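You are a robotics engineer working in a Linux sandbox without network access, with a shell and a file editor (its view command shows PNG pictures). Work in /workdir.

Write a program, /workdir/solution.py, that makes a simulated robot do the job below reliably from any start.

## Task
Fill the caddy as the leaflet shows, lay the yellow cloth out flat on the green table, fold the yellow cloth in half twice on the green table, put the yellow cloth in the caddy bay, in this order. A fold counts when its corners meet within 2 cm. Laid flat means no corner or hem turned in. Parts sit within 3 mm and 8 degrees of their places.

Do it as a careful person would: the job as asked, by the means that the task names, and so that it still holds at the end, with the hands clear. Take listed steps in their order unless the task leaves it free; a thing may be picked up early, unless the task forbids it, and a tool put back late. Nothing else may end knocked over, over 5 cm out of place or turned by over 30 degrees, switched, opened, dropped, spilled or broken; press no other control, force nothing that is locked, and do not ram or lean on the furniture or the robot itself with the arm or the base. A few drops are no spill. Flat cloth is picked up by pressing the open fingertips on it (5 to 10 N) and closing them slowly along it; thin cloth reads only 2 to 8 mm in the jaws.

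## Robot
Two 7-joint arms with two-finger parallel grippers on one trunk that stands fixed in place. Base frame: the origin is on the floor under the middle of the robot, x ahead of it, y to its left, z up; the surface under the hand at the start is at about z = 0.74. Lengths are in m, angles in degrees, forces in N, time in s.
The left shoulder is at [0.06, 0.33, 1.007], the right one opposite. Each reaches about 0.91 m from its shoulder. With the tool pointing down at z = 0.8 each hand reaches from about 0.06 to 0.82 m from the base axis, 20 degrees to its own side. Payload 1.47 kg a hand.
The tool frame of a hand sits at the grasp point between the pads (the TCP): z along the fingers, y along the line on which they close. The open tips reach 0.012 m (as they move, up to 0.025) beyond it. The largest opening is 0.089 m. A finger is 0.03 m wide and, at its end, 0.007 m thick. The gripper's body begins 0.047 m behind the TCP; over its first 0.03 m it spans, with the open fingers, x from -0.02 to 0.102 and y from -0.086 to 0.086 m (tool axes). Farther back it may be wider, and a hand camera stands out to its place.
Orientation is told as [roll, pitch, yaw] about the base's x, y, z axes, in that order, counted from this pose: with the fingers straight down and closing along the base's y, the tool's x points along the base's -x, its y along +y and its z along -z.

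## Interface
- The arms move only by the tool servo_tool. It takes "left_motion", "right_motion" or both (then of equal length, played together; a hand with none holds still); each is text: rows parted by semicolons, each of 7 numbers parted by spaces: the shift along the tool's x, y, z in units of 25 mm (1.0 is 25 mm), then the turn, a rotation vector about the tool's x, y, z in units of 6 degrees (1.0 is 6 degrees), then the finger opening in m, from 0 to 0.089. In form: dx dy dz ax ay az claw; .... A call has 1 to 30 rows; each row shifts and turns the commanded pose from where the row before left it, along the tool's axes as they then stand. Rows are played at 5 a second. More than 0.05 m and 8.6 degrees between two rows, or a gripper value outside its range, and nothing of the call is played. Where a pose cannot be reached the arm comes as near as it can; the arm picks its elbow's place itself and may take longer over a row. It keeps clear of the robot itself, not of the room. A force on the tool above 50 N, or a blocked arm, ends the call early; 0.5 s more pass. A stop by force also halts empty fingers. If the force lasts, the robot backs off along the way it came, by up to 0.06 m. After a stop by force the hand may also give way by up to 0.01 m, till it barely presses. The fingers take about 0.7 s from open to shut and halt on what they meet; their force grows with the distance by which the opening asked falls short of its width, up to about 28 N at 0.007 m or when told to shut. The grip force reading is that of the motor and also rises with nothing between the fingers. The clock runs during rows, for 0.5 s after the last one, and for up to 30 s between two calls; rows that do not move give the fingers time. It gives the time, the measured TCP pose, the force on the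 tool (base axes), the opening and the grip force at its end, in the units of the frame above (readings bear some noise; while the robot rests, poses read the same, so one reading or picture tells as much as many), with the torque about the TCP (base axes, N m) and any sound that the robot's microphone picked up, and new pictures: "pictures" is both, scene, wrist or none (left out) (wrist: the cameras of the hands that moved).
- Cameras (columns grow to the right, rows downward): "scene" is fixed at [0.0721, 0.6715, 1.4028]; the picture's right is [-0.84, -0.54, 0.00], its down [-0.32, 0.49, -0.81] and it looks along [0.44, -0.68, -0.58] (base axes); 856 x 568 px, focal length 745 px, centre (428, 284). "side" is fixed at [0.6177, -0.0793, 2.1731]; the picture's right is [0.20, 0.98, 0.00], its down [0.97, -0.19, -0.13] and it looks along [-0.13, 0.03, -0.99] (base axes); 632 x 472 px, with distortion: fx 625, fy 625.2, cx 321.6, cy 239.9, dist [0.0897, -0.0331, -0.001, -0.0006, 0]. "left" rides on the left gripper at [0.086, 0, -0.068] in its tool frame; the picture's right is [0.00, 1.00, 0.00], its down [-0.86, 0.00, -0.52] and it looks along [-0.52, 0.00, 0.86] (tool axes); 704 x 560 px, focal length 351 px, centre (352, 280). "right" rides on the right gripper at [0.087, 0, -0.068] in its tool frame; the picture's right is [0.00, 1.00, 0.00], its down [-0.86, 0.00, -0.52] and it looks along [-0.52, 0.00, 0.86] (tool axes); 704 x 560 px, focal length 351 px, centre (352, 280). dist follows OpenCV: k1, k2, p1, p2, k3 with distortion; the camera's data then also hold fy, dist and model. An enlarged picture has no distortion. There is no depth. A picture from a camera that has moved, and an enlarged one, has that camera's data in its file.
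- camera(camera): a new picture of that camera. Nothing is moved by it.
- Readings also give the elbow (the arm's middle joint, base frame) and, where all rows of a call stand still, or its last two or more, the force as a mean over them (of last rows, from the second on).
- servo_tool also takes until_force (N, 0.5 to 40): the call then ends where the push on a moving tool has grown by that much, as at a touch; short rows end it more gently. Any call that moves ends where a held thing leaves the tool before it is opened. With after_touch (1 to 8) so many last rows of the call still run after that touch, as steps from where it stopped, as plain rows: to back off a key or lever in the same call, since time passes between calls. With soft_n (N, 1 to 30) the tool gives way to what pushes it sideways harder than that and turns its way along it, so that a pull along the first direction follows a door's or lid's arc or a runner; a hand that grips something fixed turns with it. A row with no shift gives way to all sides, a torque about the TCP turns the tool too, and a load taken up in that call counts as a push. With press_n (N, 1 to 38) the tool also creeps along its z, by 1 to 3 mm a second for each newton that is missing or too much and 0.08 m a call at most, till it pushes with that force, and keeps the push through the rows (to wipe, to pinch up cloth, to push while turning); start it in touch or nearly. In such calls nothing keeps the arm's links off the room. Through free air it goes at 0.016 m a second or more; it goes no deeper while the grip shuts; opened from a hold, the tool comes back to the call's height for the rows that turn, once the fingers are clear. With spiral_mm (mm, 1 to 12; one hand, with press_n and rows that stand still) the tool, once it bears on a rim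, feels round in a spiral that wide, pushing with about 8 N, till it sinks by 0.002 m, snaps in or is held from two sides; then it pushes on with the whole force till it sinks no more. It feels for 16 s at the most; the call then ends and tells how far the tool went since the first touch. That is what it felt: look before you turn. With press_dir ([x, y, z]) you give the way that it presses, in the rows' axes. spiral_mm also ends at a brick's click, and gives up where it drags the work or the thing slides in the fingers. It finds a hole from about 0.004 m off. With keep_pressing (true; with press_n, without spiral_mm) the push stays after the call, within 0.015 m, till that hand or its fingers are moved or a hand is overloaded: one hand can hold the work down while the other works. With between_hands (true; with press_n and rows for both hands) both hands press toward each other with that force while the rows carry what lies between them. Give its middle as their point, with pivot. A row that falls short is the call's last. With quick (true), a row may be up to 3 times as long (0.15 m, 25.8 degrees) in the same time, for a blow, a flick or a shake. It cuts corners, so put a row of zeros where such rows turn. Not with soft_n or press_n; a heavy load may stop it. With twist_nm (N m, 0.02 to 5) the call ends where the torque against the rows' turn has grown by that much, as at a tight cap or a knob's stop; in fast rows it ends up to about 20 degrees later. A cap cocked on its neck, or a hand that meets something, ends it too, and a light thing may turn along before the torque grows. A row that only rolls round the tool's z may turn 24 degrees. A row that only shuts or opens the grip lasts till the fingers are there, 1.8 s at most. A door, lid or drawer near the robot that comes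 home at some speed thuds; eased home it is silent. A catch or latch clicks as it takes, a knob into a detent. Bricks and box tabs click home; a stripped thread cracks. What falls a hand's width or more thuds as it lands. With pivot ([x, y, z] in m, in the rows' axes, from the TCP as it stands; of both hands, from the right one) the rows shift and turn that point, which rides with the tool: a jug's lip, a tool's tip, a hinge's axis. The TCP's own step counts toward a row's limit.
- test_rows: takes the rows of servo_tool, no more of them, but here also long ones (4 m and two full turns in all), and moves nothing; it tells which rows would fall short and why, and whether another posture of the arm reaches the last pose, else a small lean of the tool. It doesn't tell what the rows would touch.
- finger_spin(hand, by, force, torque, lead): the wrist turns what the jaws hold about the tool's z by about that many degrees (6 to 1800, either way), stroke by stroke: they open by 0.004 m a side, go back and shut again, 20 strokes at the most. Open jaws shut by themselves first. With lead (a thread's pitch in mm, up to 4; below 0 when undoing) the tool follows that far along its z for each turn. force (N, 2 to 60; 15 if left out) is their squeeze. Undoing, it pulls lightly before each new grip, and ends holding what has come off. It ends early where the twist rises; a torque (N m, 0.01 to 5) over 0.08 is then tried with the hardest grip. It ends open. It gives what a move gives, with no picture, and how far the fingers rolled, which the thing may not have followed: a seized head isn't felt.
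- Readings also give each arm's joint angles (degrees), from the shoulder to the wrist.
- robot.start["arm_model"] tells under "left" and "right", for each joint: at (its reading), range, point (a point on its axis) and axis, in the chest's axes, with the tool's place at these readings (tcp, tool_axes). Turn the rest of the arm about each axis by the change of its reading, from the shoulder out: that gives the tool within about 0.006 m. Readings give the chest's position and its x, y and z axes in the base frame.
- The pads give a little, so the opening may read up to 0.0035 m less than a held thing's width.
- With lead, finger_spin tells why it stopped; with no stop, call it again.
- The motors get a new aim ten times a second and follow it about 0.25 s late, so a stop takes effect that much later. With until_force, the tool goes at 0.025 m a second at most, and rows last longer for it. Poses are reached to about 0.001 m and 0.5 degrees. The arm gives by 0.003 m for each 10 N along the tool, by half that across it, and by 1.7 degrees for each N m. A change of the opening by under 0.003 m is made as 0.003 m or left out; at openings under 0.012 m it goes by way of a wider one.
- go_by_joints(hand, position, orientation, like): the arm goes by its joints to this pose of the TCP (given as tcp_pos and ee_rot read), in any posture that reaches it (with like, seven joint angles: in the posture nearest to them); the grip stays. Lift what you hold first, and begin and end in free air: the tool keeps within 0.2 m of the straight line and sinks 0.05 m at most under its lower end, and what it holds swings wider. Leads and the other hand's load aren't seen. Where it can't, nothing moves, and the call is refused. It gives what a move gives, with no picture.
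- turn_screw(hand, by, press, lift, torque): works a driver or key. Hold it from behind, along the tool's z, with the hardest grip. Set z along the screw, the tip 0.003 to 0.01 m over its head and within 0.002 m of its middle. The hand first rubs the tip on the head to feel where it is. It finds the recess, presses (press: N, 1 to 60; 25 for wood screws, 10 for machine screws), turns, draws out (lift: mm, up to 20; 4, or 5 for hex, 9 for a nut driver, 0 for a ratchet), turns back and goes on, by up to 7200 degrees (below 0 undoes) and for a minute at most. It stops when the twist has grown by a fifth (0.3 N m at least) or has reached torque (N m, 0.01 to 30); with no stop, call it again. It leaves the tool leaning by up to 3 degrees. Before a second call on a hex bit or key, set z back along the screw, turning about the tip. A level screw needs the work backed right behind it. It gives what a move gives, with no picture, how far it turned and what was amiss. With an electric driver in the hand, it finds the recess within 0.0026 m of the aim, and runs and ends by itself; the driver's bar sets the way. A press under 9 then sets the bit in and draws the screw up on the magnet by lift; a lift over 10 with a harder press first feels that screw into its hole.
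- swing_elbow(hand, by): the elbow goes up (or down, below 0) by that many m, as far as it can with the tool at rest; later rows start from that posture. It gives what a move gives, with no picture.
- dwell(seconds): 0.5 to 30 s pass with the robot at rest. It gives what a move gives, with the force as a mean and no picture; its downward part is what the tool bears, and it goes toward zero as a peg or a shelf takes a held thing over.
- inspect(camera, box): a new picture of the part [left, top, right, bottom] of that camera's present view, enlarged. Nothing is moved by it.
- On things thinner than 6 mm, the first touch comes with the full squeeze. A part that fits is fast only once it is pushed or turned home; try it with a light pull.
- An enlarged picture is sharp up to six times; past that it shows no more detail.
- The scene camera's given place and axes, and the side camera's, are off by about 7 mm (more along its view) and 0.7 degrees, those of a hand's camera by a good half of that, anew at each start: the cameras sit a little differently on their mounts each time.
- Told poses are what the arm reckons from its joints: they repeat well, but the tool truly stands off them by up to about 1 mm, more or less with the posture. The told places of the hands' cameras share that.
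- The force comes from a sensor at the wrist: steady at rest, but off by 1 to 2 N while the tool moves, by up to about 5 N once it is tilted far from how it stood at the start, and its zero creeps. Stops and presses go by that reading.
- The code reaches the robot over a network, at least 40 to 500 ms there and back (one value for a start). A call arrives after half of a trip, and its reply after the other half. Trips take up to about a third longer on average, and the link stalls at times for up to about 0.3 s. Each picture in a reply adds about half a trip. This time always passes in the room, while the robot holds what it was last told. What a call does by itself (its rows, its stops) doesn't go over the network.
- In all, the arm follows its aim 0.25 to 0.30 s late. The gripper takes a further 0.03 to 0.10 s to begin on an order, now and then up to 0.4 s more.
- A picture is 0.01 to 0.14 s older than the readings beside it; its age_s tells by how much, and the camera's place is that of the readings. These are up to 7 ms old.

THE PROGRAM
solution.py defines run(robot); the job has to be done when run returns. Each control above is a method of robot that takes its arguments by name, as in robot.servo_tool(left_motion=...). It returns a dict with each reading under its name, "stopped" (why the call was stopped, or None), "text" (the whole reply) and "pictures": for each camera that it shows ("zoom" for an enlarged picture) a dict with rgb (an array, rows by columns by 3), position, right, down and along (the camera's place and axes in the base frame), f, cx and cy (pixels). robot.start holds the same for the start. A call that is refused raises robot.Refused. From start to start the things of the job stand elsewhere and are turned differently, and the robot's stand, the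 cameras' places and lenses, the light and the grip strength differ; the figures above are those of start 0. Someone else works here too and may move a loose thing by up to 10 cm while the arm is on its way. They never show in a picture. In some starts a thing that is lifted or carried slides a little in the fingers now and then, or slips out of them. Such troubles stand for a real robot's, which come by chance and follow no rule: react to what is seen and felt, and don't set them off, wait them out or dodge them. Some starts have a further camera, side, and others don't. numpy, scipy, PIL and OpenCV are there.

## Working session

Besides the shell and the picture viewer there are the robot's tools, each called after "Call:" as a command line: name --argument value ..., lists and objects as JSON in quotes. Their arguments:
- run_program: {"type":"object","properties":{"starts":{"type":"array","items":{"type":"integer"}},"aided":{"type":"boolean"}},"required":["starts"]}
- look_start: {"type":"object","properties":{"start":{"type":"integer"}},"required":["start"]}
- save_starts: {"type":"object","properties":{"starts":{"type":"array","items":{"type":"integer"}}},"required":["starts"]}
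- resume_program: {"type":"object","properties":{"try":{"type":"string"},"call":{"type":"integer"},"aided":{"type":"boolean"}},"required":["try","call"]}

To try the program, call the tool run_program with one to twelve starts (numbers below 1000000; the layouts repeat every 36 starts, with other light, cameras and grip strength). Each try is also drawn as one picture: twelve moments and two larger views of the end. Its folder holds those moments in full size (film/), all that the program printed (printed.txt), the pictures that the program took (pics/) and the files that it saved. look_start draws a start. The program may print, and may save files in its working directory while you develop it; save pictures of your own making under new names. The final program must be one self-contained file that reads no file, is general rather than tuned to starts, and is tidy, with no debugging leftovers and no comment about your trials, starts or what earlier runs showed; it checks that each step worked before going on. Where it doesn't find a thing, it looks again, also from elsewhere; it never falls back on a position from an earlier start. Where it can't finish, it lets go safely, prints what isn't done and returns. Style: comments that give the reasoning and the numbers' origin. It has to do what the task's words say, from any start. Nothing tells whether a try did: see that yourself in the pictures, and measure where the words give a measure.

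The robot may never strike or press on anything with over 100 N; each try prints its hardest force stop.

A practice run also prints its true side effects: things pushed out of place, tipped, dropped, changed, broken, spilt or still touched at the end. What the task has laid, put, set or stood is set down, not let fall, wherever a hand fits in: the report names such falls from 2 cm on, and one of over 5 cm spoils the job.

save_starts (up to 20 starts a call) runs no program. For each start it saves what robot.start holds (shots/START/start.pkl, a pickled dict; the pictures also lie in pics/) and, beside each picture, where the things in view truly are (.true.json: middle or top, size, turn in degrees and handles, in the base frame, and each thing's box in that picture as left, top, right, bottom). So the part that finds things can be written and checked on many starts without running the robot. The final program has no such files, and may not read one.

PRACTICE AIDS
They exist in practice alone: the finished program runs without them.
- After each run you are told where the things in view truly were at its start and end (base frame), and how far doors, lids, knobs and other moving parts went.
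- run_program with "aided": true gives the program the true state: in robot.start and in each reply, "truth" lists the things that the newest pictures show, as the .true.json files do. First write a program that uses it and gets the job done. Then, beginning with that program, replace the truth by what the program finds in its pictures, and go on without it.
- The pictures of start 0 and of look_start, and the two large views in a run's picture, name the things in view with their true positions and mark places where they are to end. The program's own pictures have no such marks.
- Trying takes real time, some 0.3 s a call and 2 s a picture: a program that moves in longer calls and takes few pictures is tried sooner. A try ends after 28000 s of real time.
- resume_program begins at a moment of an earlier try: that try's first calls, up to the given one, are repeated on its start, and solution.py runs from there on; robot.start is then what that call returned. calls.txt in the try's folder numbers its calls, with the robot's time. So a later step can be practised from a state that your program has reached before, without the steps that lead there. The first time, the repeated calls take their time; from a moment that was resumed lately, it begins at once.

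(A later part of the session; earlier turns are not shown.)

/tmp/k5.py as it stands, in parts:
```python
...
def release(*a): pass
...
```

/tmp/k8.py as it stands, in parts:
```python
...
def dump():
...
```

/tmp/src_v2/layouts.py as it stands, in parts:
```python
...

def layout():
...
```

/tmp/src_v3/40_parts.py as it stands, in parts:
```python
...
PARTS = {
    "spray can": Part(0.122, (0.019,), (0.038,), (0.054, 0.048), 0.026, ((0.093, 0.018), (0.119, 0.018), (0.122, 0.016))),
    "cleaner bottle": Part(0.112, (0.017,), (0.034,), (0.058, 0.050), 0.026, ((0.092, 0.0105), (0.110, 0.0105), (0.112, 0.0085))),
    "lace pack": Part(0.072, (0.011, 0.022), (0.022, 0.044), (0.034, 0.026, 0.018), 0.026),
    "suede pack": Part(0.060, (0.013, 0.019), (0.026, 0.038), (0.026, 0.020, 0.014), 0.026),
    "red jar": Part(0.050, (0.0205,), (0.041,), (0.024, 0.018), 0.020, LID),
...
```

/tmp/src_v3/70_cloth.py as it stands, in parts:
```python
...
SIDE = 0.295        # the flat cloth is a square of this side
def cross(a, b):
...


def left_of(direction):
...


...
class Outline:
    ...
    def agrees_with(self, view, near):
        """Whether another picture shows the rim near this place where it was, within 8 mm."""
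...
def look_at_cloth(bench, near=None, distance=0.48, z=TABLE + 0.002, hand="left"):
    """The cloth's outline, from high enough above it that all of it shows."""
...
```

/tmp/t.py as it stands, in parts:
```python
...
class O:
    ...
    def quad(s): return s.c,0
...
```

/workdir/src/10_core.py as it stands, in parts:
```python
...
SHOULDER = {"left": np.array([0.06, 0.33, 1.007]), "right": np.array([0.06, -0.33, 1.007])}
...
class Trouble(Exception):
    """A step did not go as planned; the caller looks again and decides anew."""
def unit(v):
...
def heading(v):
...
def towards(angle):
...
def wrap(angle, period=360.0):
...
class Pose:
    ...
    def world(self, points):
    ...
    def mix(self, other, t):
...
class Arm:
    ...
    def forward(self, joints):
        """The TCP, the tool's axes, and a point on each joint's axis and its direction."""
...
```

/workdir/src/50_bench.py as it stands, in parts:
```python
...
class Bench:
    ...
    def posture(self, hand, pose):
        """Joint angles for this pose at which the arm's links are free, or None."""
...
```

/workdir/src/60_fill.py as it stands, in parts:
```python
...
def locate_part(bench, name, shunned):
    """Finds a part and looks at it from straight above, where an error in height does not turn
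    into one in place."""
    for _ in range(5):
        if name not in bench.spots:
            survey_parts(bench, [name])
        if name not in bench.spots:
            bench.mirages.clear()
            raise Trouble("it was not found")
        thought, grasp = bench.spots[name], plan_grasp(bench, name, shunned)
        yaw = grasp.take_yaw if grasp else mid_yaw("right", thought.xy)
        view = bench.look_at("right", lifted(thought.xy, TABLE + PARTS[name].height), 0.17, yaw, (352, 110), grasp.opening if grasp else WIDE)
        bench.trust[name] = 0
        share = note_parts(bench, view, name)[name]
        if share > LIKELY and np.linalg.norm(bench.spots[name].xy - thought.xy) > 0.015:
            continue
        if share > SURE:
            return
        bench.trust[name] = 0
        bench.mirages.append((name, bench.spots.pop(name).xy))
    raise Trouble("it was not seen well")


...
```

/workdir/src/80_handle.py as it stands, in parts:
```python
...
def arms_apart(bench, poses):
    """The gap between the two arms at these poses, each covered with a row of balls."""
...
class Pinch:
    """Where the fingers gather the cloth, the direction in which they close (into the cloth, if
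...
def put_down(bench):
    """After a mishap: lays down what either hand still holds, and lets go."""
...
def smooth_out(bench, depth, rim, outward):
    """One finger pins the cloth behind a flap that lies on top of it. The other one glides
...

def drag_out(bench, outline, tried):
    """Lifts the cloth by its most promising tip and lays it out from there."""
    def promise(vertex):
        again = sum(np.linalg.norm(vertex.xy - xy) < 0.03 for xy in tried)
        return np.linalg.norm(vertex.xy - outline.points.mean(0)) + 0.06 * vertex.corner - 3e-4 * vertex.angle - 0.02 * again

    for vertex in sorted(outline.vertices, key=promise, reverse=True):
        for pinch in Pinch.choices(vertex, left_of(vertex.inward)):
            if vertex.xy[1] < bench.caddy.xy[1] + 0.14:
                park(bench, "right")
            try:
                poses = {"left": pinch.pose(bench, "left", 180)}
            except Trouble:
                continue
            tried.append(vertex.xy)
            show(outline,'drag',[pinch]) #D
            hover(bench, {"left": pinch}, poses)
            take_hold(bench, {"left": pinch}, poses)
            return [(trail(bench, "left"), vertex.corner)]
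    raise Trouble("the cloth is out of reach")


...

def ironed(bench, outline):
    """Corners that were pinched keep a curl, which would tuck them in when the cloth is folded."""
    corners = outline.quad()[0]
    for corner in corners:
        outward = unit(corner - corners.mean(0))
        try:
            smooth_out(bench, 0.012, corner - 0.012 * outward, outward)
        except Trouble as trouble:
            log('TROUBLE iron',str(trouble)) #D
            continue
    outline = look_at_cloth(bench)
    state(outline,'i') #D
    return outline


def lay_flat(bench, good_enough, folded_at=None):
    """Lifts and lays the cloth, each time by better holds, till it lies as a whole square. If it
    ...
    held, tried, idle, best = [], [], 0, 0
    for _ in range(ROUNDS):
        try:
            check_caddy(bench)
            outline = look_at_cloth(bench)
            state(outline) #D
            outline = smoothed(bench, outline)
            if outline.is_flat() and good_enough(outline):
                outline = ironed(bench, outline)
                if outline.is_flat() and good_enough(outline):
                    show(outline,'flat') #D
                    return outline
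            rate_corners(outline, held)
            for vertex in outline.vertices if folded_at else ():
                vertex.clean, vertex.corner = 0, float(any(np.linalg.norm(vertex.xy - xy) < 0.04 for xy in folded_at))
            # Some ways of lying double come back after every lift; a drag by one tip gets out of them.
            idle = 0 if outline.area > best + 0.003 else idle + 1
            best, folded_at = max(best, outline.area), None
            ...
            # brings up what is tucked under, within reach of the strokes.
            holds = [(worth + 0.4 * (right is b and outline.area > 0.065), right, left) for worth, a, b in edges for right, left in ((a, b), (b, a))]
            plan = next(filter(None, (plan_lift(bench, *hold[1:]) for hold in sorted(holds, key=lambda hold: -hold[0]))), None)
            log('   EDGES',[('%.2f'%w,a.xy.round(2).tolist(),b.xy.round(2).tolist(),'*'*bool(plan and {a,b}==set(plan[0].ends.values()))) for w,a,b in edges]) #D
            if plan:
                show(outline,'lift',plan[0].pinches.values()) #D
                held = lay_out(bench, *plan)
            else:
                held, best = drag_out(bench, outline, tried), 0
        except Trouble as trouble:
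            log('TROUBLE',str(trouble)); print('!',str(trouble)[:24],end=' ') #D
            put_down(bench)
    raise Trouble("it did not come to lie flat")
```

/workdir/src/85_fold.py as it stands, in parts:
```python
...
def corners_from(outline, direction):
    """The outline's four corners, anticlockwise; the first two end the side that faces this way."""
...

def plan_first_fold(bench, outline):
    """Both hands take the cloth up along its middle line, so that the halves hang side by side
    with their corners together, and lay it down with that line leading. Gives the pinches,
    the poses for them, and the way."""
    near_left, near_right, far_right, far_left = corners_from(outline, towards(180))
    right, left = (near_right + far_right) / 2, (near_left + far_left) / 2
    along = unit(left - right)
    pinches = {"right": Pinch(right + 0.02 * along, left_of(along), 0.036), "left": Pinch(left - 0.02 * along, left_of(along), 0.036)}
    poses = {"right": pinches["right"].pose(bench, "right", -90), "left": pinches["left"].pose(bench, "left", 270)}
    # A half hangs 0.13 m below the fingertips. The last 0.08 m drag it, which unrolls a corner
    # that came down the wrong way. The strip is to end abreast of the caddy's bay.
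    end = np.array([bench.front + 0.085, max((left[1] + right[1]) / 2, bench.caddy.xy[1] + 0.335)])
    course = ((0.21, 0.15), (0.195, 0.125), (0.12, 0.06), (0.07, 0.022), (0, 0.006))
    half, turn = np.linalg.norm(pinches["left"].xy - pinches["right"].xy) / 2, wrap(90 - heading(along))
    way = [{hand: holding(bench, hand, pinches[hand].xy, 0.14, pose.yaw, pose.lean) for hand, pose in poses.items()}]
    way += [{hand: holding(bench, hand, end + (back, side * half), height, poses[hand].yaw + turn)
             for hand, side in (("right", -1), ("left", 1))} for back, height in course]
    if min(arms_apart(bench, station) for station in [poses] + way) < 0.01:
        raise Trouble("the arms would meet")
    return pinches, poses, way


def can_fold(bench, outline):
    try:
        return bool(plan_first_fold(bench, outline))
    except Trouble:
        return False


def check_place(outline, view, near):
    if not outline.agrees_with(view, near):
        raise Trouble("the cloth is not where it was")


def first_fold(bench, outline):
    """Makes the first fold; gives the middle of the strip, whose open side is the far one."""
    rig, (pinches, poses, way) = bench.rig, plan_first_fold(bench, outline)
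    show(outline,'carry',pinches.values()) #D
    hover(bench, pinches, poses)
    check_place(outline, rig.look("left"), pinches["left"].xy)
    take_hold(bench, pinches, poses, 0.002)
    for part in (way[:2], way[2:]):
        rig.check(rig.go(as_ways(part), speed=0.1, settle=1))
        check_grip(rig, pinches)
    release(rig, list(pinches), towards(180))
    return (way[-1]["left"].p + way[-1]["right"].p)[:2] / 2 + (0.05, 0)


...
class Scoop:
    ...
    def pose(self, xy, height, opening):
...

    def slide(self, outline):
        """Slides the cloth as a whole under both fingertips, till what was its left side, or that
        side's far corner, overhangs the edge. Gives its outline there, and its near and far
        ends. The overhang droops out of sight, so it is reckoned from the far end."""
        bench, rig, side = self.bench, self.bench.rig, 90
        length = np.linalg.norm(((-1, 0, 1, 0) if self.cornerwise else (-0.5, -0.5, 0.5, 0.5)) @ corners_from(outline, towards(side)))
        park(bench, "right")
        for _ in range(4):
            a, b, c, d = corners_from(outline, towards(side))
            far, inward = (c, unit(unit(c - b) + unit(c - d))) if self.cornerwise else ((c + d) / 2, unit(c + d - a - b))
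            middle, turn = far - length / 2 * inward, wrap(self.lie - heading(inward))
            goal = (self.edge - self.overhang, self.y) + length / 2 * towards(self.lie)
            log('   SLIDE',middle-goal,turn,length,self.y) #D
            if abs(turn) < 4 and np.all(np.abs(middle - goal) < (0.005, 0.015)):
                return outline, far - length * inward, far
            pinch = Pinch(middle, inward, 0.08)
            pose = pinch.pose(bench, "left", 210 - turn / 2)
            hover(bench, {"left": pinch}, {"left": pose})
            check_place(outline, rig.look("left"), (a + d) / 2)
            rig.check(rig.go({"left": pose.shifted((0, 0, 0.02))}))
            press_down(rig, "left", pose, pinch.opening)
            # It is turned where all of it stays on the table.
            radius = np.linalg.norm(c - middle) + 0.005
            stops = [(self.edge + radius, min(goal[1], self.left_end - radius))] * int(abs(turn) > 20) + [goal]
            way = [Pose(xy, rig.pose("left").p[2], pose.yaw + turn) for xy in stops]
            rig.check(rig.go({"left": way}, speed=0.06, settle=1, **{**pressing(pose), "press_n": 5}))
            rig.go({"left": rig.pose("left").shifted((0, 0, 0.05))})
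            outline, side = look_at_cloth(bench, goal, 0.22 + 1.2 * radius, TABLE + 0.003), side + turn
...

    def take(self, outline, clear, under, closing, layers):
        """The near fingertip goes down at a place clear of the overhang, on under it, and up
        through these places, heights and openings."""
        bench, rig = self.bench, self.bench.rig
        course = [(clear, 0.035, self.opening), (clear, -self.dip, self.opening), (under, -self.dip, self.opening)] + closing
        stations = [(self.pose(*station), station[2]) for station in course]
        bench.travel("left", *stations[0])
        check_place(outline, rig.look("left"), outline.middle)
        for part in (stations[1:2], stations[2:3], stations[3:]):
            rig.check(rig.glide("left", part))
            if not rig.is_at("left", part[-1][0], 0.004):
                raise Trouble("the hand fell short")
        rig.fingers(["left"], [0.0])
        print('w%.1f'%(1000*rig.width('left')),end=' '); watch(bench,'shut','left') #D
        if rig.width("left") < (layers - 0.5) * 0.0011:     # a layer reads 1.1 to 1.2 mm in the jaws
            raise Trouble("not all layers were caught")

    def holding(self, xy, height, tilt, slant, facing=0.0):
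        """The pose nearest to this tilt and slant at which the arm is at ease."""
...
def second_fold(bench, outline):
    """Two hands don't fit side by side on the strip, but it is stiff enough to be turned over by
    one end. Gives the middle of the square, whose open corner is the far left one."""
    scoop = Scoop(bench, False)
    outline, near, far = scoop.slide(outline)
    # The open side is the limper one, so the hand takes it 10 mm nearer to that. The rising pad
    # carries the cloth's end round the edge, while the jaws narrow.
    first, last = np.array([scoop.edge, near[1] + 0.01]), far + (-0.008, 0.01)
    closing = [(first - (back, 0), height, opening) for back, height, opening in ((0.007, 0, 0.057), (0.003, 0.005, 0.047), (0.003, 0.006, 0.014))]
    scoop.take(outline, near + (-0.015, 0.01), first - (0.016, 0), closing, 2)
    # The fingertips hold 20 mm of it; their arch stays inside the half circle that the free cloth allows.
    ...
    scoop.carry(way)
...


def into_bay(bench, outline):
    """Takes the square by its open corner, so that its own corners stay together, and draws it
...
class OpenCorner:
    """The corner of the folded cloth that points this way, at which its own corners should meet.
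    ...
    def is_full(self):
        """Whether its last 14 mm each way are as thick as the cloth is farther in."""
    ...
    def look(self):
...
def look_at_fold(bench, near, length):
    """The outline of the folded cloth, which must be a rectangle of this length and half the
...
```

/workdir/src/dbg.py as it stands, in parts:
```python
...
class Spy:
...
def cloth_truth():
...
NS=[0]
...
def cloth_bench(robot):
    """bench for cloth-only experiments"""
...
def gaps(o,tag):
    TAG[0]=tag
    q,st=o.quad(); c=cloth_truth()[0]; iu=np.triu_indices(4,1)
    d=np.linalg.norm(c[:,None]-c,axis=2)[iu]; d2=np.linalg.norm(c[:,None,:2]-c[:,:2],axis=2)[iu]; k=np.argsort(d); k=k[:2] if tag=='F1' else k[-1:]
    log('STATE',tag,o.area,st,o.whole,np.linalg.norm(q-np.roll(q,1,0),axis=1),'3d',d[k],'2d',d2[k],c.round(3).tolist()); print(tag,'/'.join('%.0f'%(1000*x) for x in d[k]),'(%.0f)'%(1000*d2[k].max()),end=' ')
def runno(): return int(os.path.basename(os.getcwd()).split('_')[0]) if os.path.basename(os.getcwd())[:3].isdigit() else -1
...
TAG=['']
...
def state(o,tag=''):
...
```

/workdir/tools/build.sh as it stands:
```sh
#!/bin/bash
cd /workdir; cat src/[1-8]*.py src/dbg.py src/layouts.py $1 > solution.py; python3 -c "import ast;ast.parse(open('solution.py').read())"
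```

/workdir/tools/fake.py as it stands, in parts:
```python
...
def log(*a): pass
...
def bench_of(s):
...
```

View /workdir/v/a.jpg

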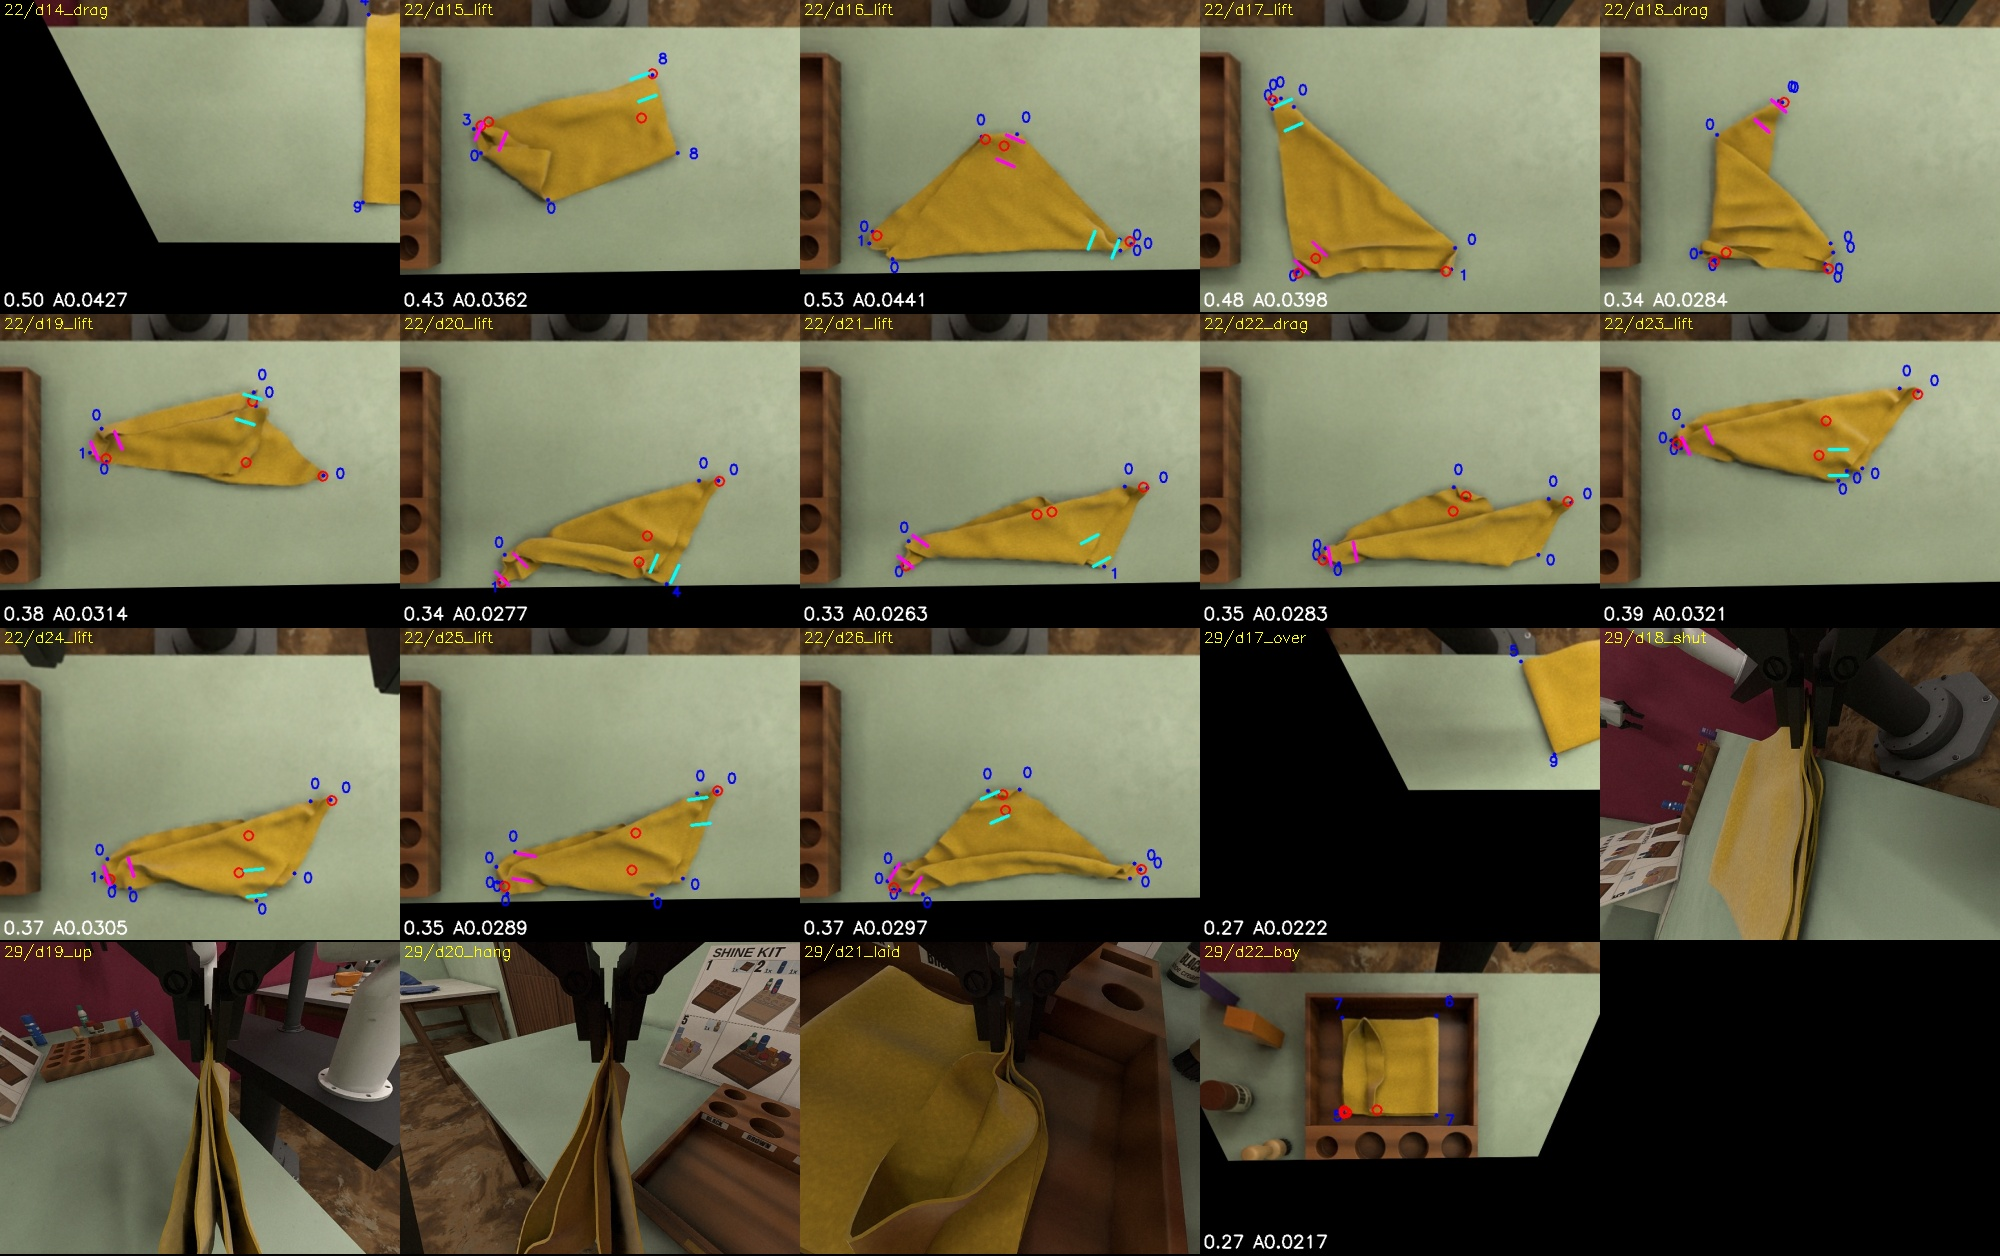

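```bash
cd /workdir; cp -r src /tmp/src_048; python3 - <<'E'
import re
p='src/85_fold.py'; s=open(p).read()
a=s.index('def plan_first_fold'); b=s.index('def can_fold')
s=s[:a]+'''def plan_first_fold(bench, outline):
    """Both hands take the cloth up along its middle line, so that the halves hang side by side
    with their corners together. Set down on the table, the lower half would tuck its corners
    under; so it is lowered in front of the table and drawn over the edge, which strokes them
    open. Gives the pinches, the poses for them, and the way."""
    near_left, near_right, far_right, far_left = corners_from(outline, towards(180))
    right, left = (near_right + far_right) / 2, (near_left + far_left) / 2
    along = unit(left - right)
    pinches = {"right": Pinch(right + 0.02 * along, left_of(along), 0.036), "left": Pinch(left - 0.02 * along, left_of(along), 0.036)}
    poses = {"right": pinches["right"].pose(bench, "right", -90), "left": pinches["left"].pose(bench, "left", 270)}
    half, turn = np.linalg.norm(pinches["left"].xy - pinches["right"].xy) / 2, wrap(90 - heading(along))
    # A half hangs 0.13 m below the fingertips. The strip is to end abreast of the caddy.
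    way = [{hand: holding(bench, hand, pinches[hand].xy, 0.155, pose.yaw, pose.lean) for hand, pose in poses.items()}]
    y = bench.caddy.xy[1] + 0.34
    for ahead, height in ((-0.025, 0.16), (-0.025, 0.095), (0.03, 0.075), (0.09, 0.04), (0.145, 0.015), (0.2, 0.006)):
        # Near the robot the fingers point back at it, which keeps the wrists from its shoulders.
        lean = (-np.clip(350 * (0.32 - bench.front - ahead), 0, 40), 0)
        way.append({hand: holding(bench, hand, (bench.front + ahead, y + side * half), height, poses[hand].yaw + turn, lean)
                    for hand, side in (("right", -1), ("left", 1))})
    if min(arms_apart(bench, station) for station in [poses] + way) < 0.01:
        raise Trouble("the arms would meet")
    return pinches, poses, way


'''+s[b:]
s=s.replace('''"""Makes the first fold; gives the middle of the strip, whose open side is the far one."""''','''"""Makes the first fold; gives the middle of the strip, whose open side is the near one."""''')
s=s.replace('''    release(rig, list(pinches), towards(180))
    return (way[-1]["left"].p + way[-1]["right"].p)[:2] / 2 + (0.05, 0)''','''    release(rig, list(pinches), towards(0))
    return (way[-1]["left"].p + way[-1]["right"].p)[:2] / 2 - (0.055, 0)''')
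s=s.replace('''    def slide(self, outline):
        """Slides the cloth as a whole under both fingertips, till what was its left side, or that
        side's far corner, overhangs the edge. Gives its outline there, and its near and far
        ends. The overhang droops out of sight, so it is reckoned from the far end."""
        bench, rig, side = self.bench, self.bench.rig, 90
''','''    def slide(self, outline):
        """Slides the cloth as a whole under both fingertips, till the strip's right end, or the
        square's far left corner, overhangs the edge. Gives its outline there, and its near and
        far ends. The overhang droops out of sight, so it is reckoned from the far end."""
        bench, rig, side = self.bench, self.bench.rig, 90 if self.cornerwise else -90
''')
s=s.replace('''            check_place(outline, rig.look("left"), (a + d) / 2)
''','''            if not outline.agrees_with(rig.look("left"), (a + d) / 2):
                outline = look_at_cloth(bench, middle)
                continue
''')
s=s.replace('''        for _ in range(4):
            a, b, c, d = corners_from''','''        for _ in range(5):
            a, b, c, d = corners_from''')
s=s.replace('''        check_place(outline, rig.look("left"), outline.middle)
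''','')
s=s.replace('def take(self, outline, clear','def take(self, clear').replace('scoop.take(outline, ','scoop.take(')
s=s.replace('''def check_place(outline, view, near):
    if not outline.agrees_with(view, near):
        raise Trouble("the cloth is not where it was")


''','').replace('''    check_place(outline, rig.look("left"), pinches["left"].xy)
''','''    if not outline.agrees_with(rig.look("left"), pinches["left"].xy):
        raise Trouble("the cloth is not where it was")
''')
s=s.replace('far + (-0.008, 0.01)','far + (-0.015, 0.01)')
open(p,'w').write(s)
p='src/80_handle.py'; s=open(p).read()
s=s.replace('''def drag_out(bench, outline, tried):
    """Lifts the cloth by its most promising tip and lays it out from there."""
    def promise(vertex):
        again = sum(np.linalg.norm(vertex.xy - xy) < 0.03 for xy in tried)
        return''','''def drag_out(bench, outline, tried, stuck):
    """Lifts the cloth by its most promising tip and lays it out from there. Where it is stuck
    doubled along a diagonal, a hold far from that line makes the crease hang open."""
    a, b = max(product(outline.points[::10], repeat=2), key=lambda pair: np.linalg.norm(pair[0] - pair[1]))

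    def promise(vertex):
        again = sum(np.linalg.norm(vertex.xy - xy) < 0.03 for xy in tried)
        if stuck and np.linalg.norm(a - b) > SIDE + 0.03:
            return abs(cross(unit(a - b), vertex.xy - b)) - 0.02 * again
        return''')
s=s.replace('drag_out(bench, outline, tried), 0','drag_out(bench, outline, tried, idle >= 3), 0')
s=s.replace('''def ironed(bench, outline):
    """Corners that were pinched keep a curl, which would tuck them in when the cloth is folded."""
    corners = outline.quad()[0]
    for corner in corners:
        outward = unit(corner - corners.mean(0))
        try:
            smooth_out(bench, 0.012, corner - 0.012 * outward, outward)
        except Trouble as trouble:
            log('TROUBLE iron',str(trouble)) #D
            continue
    outline = look_at_cloth(bench)
    state(outline,'i') #D
    return outline
''','''def iron(bench, corners, which):
    """Strokes these corners outward: once pinched or tucked in, they keep a curl."""
    for i in which:
        outward = unit(unit(corners[i] - corners[i - 1]) + unit(corners[i] - corners[i - 3]))
        try:
            smooth_out(bench, 0.012, corners[i] - 0.012 * outward, outward)
        except Trouble as trouble:
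            log('TROUBLE iron',str(trouble)) #D
            continue
''')
s=s.replace('''                outline = ironed(bench, outline)
''','''                iron(bench, outline.quad()[0], range(4))
                outline = look_at_cloth(bench)
                state(outline,'i') #D
''')
open(p,'w').write(s)
E
cat tools/fake.py; cat /tmp/k5.py | head -40; cat /tmp/res14.py | cut -c1-200; cat /tmp/e.py
```

```text
# kinematic stand-in for planning checks
exec(open('/workdir/tools/seg.py').read())
def err(*a): pass
def log(*a): pass
class R:
    class Refused(Exception): pass
    def __init__(s,st): s.start=st
class FakeRig(Rig):
    def __init__(s,st):
        s.W={h:WIDE for h in SHOULDER}; Rig.__init__(s,R(st)); s.P={h:Rig.pose(s,h) for h in SHOULDER}; s.n=0; s.W={h:WIDE for h in SHOULDER}
    def pose(s,h): return s.P[h]
    def width(s,h): return s.W[h]
    def commanded(s,h): return s.P[h]
    def swing(s,h,p,j): s.P[h]=p; s.now[h+'_joint angles']=j; s.n+=1
    def go(s,ways,grip=None,**k):
        for h,w in ways.items():
            s.P[h]=w[-1] if isinstance(w,list) else w
            if grip is not None: s.W[h]=s.asked[h]=grip
    def look(s,h): return None
def bench_of(s):
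    T=truth(s); C=np.array(T['wooden caddy']['centre'][:2]); b=Bench(FakeRig(start(s))); b.caddy=Caddy(C,0); b.front=C[0]-0.210; b.right_end=C[1]-0.505
    b.leaflet=find_leaflet([load(f'/workdir/shots/{s}/pics/000_{c}.png') for c in('right','scene')],b.caddy)
    for n in PARTS: t=T[TN[n]]; b.spots[n]=Spot(t['centre'],t['yaw']-90)
    return b
exec(open('/workdir/tools/fake.py').read())
def watch(*a): pass
def check_caddy(b): pass
def release(*a): pass
def check_grip(*a): pass
FakeRig.fingers=lambda *a,**k:None
WAY=[]
Scoop.slide=lambda s,o:(o,np.array([s.edge-s.overhang,s.y]),np.array([s.edge-s.overhang+0.294,s.y]))
Scoop.take=lambda s,*a:None
Scoop.carry=lambda s,w,*a:WAY.extend(w)
seen=set()
for s in range(36):
  b=bench_of(s); b.stowed=set(PARTS); b.spots={}; f=b.front; cy=b.caddy.xy[1]
  if (round(f,3),round(cy,3)) in seen: continue
  seen.add((round(f,3),round(cy,3)))
  def path(way): return min(int(min(ease(b,a.mix(c,u),0.014) for u in np.linspace(0,1,6))) for a,c in zip(way,way[1:]))
  try:
    WAY.clear(); t=time.time(); second_fold(b,None); e1=path(WAY); WAY.clear(); into_bay(b,None); t=time.time()-t
    print(s,'%.2f %.2f'%(f,cy),e1,path(WAY),WAY[-1].lean.round(),'apart %.2f'%min(arms_apart(b,{'left':p,'right':b.rig.pose('right')}) for p in WAY),'%.1fs'%t)
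  except Trouble as e: print(s,f,cy,e)
RES= {'arm': {'left': {'at': [39.14, -16.21, -14.15, 116.64, -4.0, 79.1, -153.78], 'range': [[-175.0, 175.0], [-116.0, 118.0], [-175.0, 175.0], [-3.0, 181.0], [-175.0, 175.0], [-95.0, 178.0], [-175.0,

def resumed(robot):
    robot.start=dict(robot.start); robot.start.setdefault('arm_model',RES['arm']); robot.start.setdefault('chest position',RES['chest'])
    rig=Rig(robot); b=Bench(rig); b.caddy=Caddy(RES['caddy'],0); b.leaflet=Spot(RES['leaf'][:2],RES['leaf'][2]); b.front=b.caddy.xy[0]-0.21; b.right_end=b.caddy.xy[1]-0.508
    b.stowed=set(PARTS); robot.truth.setdefault('wooden caddy',{'centre':RES['caddy']})
    for h,m in RES['mount'].items(): rig.mount[h]=np.array(m)
    return b


def run(robot):
    global SPY
    SPY=robot=Spy(robot); bench=resumed(robot); rig=bench.rig
    o=look_at_fold(bench,np.array([bench.front+0.135,bench.caddy.xy[1]+0.335]),SIDE)
    o=look_at_fold(bench,second_fold(bench,o),SIDE/2)
    near=into_bay(bench,o); o=look_at_fold(bench,near,SIDE/2)
    OpenCorner(bench,o,(1,-1)).is_full(); look_at_fold(bench,near,SIDE/2)
```

```bash
cd /workdir; tools/build.sh exp4.py; cat > /tmp/k6.py <<'E'
exec(open('/workdir/tools/fake.py').read())
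class O:
    def __init__(s,c): s.c=c
    def quad(s): return s.c,0
seen=set()
for s in range(36):
  b=bench_of(s); b.stowed=set(PARTS); b.spots={}; f=b.front; cy=b.caddy.xy[1]
  if (round(f,3),round(cy,3)) in seen: continue
  seen.add((round(f,3),round(cy,3)))
  c=np.array([f+0.17,cy+0.35])+SIDE/2*np.array([(-1,-1),(1,-1),(1,1),(-1,1)])
  try:
    pi,po,way=plan_first_fold(b,O(c)); out=[]
    for h in ('left','right'):
        P=[a[h].mix(d[h],u) for a,d in zip(way,way[1:]) for u in np.linspace(0,1,5)]
        J=[b.posture(h,p) for p in P]
        if any(j is None for j in J): out.append(h+' none'); continue
        J=np.array(J); back=min(np.linalg.norm((p.world((0,0,-0.22))-SHOULDER[k])[:2]) for p in P for k in SHOULDER)
        el=min(np.linalg.norm(b.rig.arms[h].forward(j)[2][3:5].mean(0)[:2]) for j in J)
        out.append('%s j4<%.0f j5<%.0f j6 %.0f..%.0f j7<%.0f back %.2f lean%s'%(h[0],J[:,3].max(),abs(J[:,4]).max(),J[:,5].min(),J[:,5].max(),abs(J[:,6]).max(),back,way[2][h].lean.round()))
    print(s,'%.2f %.2f'%(f,cy),*out,'apart %.2f'%min(arms_apart(b,w) for w in way))
  except Trouble as e: print(s,f,cy,e)
E
python3 /tmp/k6.py
```

```text
0 0.27 -0.06 l j4<163 j5<7 j6 27..84 j7<79 back 0.28 lean[-26.   0.] r j4<106 j5<24 j6 46..78 j7<43 back 0.32 lean[-26.   0.] apart 0.07
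1 0.22 0.09 l j4<153 j5<24 j6 28..86 j7<66 back 0.35 lean[-40.   0.] r j4<62 j5<37 j6 52..92 j7<35 back 0.27 lean[-39.   4.] apart 0.07
2 0.32 -0.01 l j4<158 j5<5 j6 30..68 j7<75 back 0.30 lean[-9.  0.] r j4<92 j5<9 j6 54..71 j7<41 back 0.30 lean[-9.  0.] apart 0.07
3 0.32 0.04 l j4<154 j5<6 j6 31..66 j7<69 back 0.33 lean[-9.  0.] r j4<77 j5<9 j6 47..76 j7<40 back 0.28 lean[-9.  0.] apart 0.07
5 0.37 -0.06 l j4<160 j5<0 j6 33..59 j7<81 back 0.30 lean[0. 0.] r j4<104 j5<0 j6 52..70 j7<47 back 0.34 lean[0. 0.] apart 0.07
6 0.32 -0.06 l j4<161 j5<3 j6 29..70 j7<80 back 0.28 lean[-9.  0.] r j4<105 j5<9 j6 49..72 j7<44 back 0.33 lean[-9.  0.] apart 0.07
8 0.32 -0.11 l j4<163 j5<1 j6 29..71 j7<87 back 0.27 lean[-9.  0.] r j4<115 j5<9 j6 45..67 j7<47 back 0.35 lean[-9.  0.] apart 0.07
16 0.22 -0.01 l j4<163 j5<15 j6 25..91 j7<75 back 0.29 lean[-40.   0.] r j4<96 j5<35 j6 48..87 j7<43 back 0.29 lean[-40.   0.] apart 0.07
18 0.37 -0.11 l j4<162 j5<0 j6 32..60 j7<87 back 0.29 lean[0. 0.] r j4<115 j5<0 j6 48..72 j7<50 back 0.36 lean[0. 0.] apart 0.07
20 0.32 -0.16 l j4<163 j5<1 j6 29..71 j7<94 back 0.27 lean[-9.  0.] r j4<125 j5<9 j6 41..63 j7<50 back 0.39 lean[-9.  0.] apart 0.07
21 0.27 -0.16 l j4<165 j5<2 j6 26..85 j7<94 back 0.27 lean[-26.   0.] r j4<127 j5<23 j6 38..75 j7<50 back 0.39 lean[-26.   0.] apart 0.07
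22 0.42 -0.31 l j4<145 j5<0 j6 38..60 j7<117 back 0.38 lean[0. 0.] r j4<139 j5<0 j6 40..63 j7<67 back 0.41 lean[0. 0.] apart 0.07
25 0.37 -0.16 l j4<162 j5<0 j6 32..60 j7<95 back 0.29 lean[0. 0.] r j4<124 j5<0 j6 44..67 j7<53 back 0.40 lean[0. 0.] apart 0.07
28 0.27 -0.01 l j4<160 j5<11 j6 27..82 j7<73 back 0.30 lean[-26.   0.] r j4<94 j5<24 j6 51..81 j7<39 back 0.30 lean[-26.   0.] apart 0.07
29 0.32 -0.21 l j4<161 j5<3 j6 29..70 j7<104 back 0.28 lean[-9.  0.] r j4<133 j5<9 j6 38..62 j7<54 back 0.43 lean[-9.  0.] apart 0.07
31 0.42 -0.06 l j4<151 j5<0 j6 36..59 j7<82 back 0.34 lean[0. 0.] r j4<96 j5<8 j6 55..65 j7<52 back 0.38 lean[0. 0.] apart 0.07
32 0.42 -0.01 l j4<149 j5<0 j6 37..60 j7<77 back 0.36 lean[0. 0.] r j4<83 j5<16 j6 45..69 j7<55 back 0.36 lean[0. 0.] apart 0.07
34 0.37 -0.01 l j4<157 j5<0 j6 34..58 j7<76 back 0.31 lean[0. 0.] r j4<91 j5<7 j6 55..66 j7<46 back 0.31 lean[0. 0.] apart 0.07
```

```bash
cd /workdir; sed -i 's/350 \* (0.32 - bench.front - ahead)/350 * (0.335 - bench.front - ahead)/' src/85_fold.py; python3 - <<'E'
p='src/dbg.py'; s=open(p).read()
s=s.replace('''    TAG[0]=tag
''','''    TAG[0]=tag
    import pickle; NS[0]+=1; v=o.view
    pickle.dump(dict(rgb=v.rgb,origin=v.origin,axes=v.axes,lens=v.lens,points=o.points,z=o.z,quad=o.quad()[0],truth=cloth_truth()[0],tag=tag),open('t%02d_%s.pkl'%(NS[0],tag),'wb'))
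''')
open(p,'w').write(s)
E
cat > exp4.py <<'E'

ROUNDS=16
def need(ok,why):
    if not ok: raise Trouble(why)
def run(robot):
    global SPY
    SPY=robot=Spy(robot); SPY.limit=900; folded_at=None
    try:
        bench=cloth_bench(robot)
        for attempt in range(8):
            try:
                o=lay_flat(bench,lambda o:can_fold(bench,o),folded_at); folded_at=None
                near=first_fold(bench,o)
                o=look_at_fold(bench,near,SIDE); need(o.neat,'untidy1'); folded_at=list(corners_from(o,towards(180))[:2])
                iron(bench,corners_from(o,towards(180)),(0,1))
                o=look_at_fold(bench,near,SIDE); folded_at=None
                near=second_fold(bench,o)
                o=look_at_fold(bench,near,SIDE/2); need(o.neat,'untidy2'); k=OpenCorner(bench,o,(1,1)); k.look(); k.is_full()
                o=look_at_fold(bench,near,SIDE/2)
                near=into_bay(bench,o)
                o=look_at_fold(bench,near,SIDE/2); log('   NEAT',o.neat); k=OpenCorner(bench,o,(1,-1)); folded_at=[k.xy]; k.look(); k.is_full()
                o=look_at_fold(bench,near,SIDE/2)
                if SPY.clock>640: break
            except Trouble as t: print('TROUBLE',t,end=' '); log('TROUBLE',str(t)); put_down(bench)
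            print('|',end=' ')
    except TimeoutError: print('time')
E
tools/build.sh exp4.py; python3 tools/names.py; python3 /tmp/k6.py | cut -c1-60 | head -30
```

```text
undefined []
0 0.27 -0.06 l j4<161 j5<7 j6 27..87 j7<80 back 0.30 lean[-3
1 0.22 0.09 l j4<149 j5<24 j6 28..86 j7<66 back 0.37 lean[-4
2 0.32 -0.01 l j4<158 j5<7 j6 30..72 j7<75 back 0.32 lean[-1
3 0.32 0.04 l j4<153 j5<9 j6 31..70 j7<69 back 0.34 lean[-14
5 0.37 -0.06 l j4<160 j5<0 j6 33..59 j7<81 back 0.30 lean[0.
6 0.32 -0.06 l j4<161 j5<4 j6 29..74 j7<80 back 0.30 lean[-1
8 0.32 -0.11 l j4<163 j5<1 j6 29..75 j7<87 back 0.29 lean[-1
16 0.22 -0.01 l j4<159 j5<15 j6 25..91 j7<75 back 0.31 lean[
18 0.37 -0.11 l j4<162 j5<0 j6 32..60 j7<87 back 0.29 lean[0
20 0.32 -0.16 l j4<163 j5<1 j6 29..75 j7<94 back 0.29 lean[-
21 0.27 -0.16 l j4<163 j5<2 j6 26..88 j7<94 back 0.29 lean[-
22 0.42 -0.31 l j4<145 j5<0 j6 38..60 j7<117 back 0.38 lean[
25 0.37 -0.16 l j4<162 j5<0 j6 32..60 j7<95 back 0.29 lean[0
28 0.27 -0.01 l j4<158 j5<12 j6 27..86 j7<74 back 0.32 lean[
29 0.32 -0.21 l j4<161 j5<4 j6 29..74 j7<104 back 0.30 lean[
31 0.42 -0.06 l j4<151 j5<0 j6 36..59 j7<82 back 0.34 lean[0
32 0.42 -0.01 l j4<149 j5<0 j6 37..60 j7<77 back 0.36 lean[0
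34 0.37 -0.01 l j4<157 j5<0 j6 34..58 j7<76 back 0.31 lean[0
```

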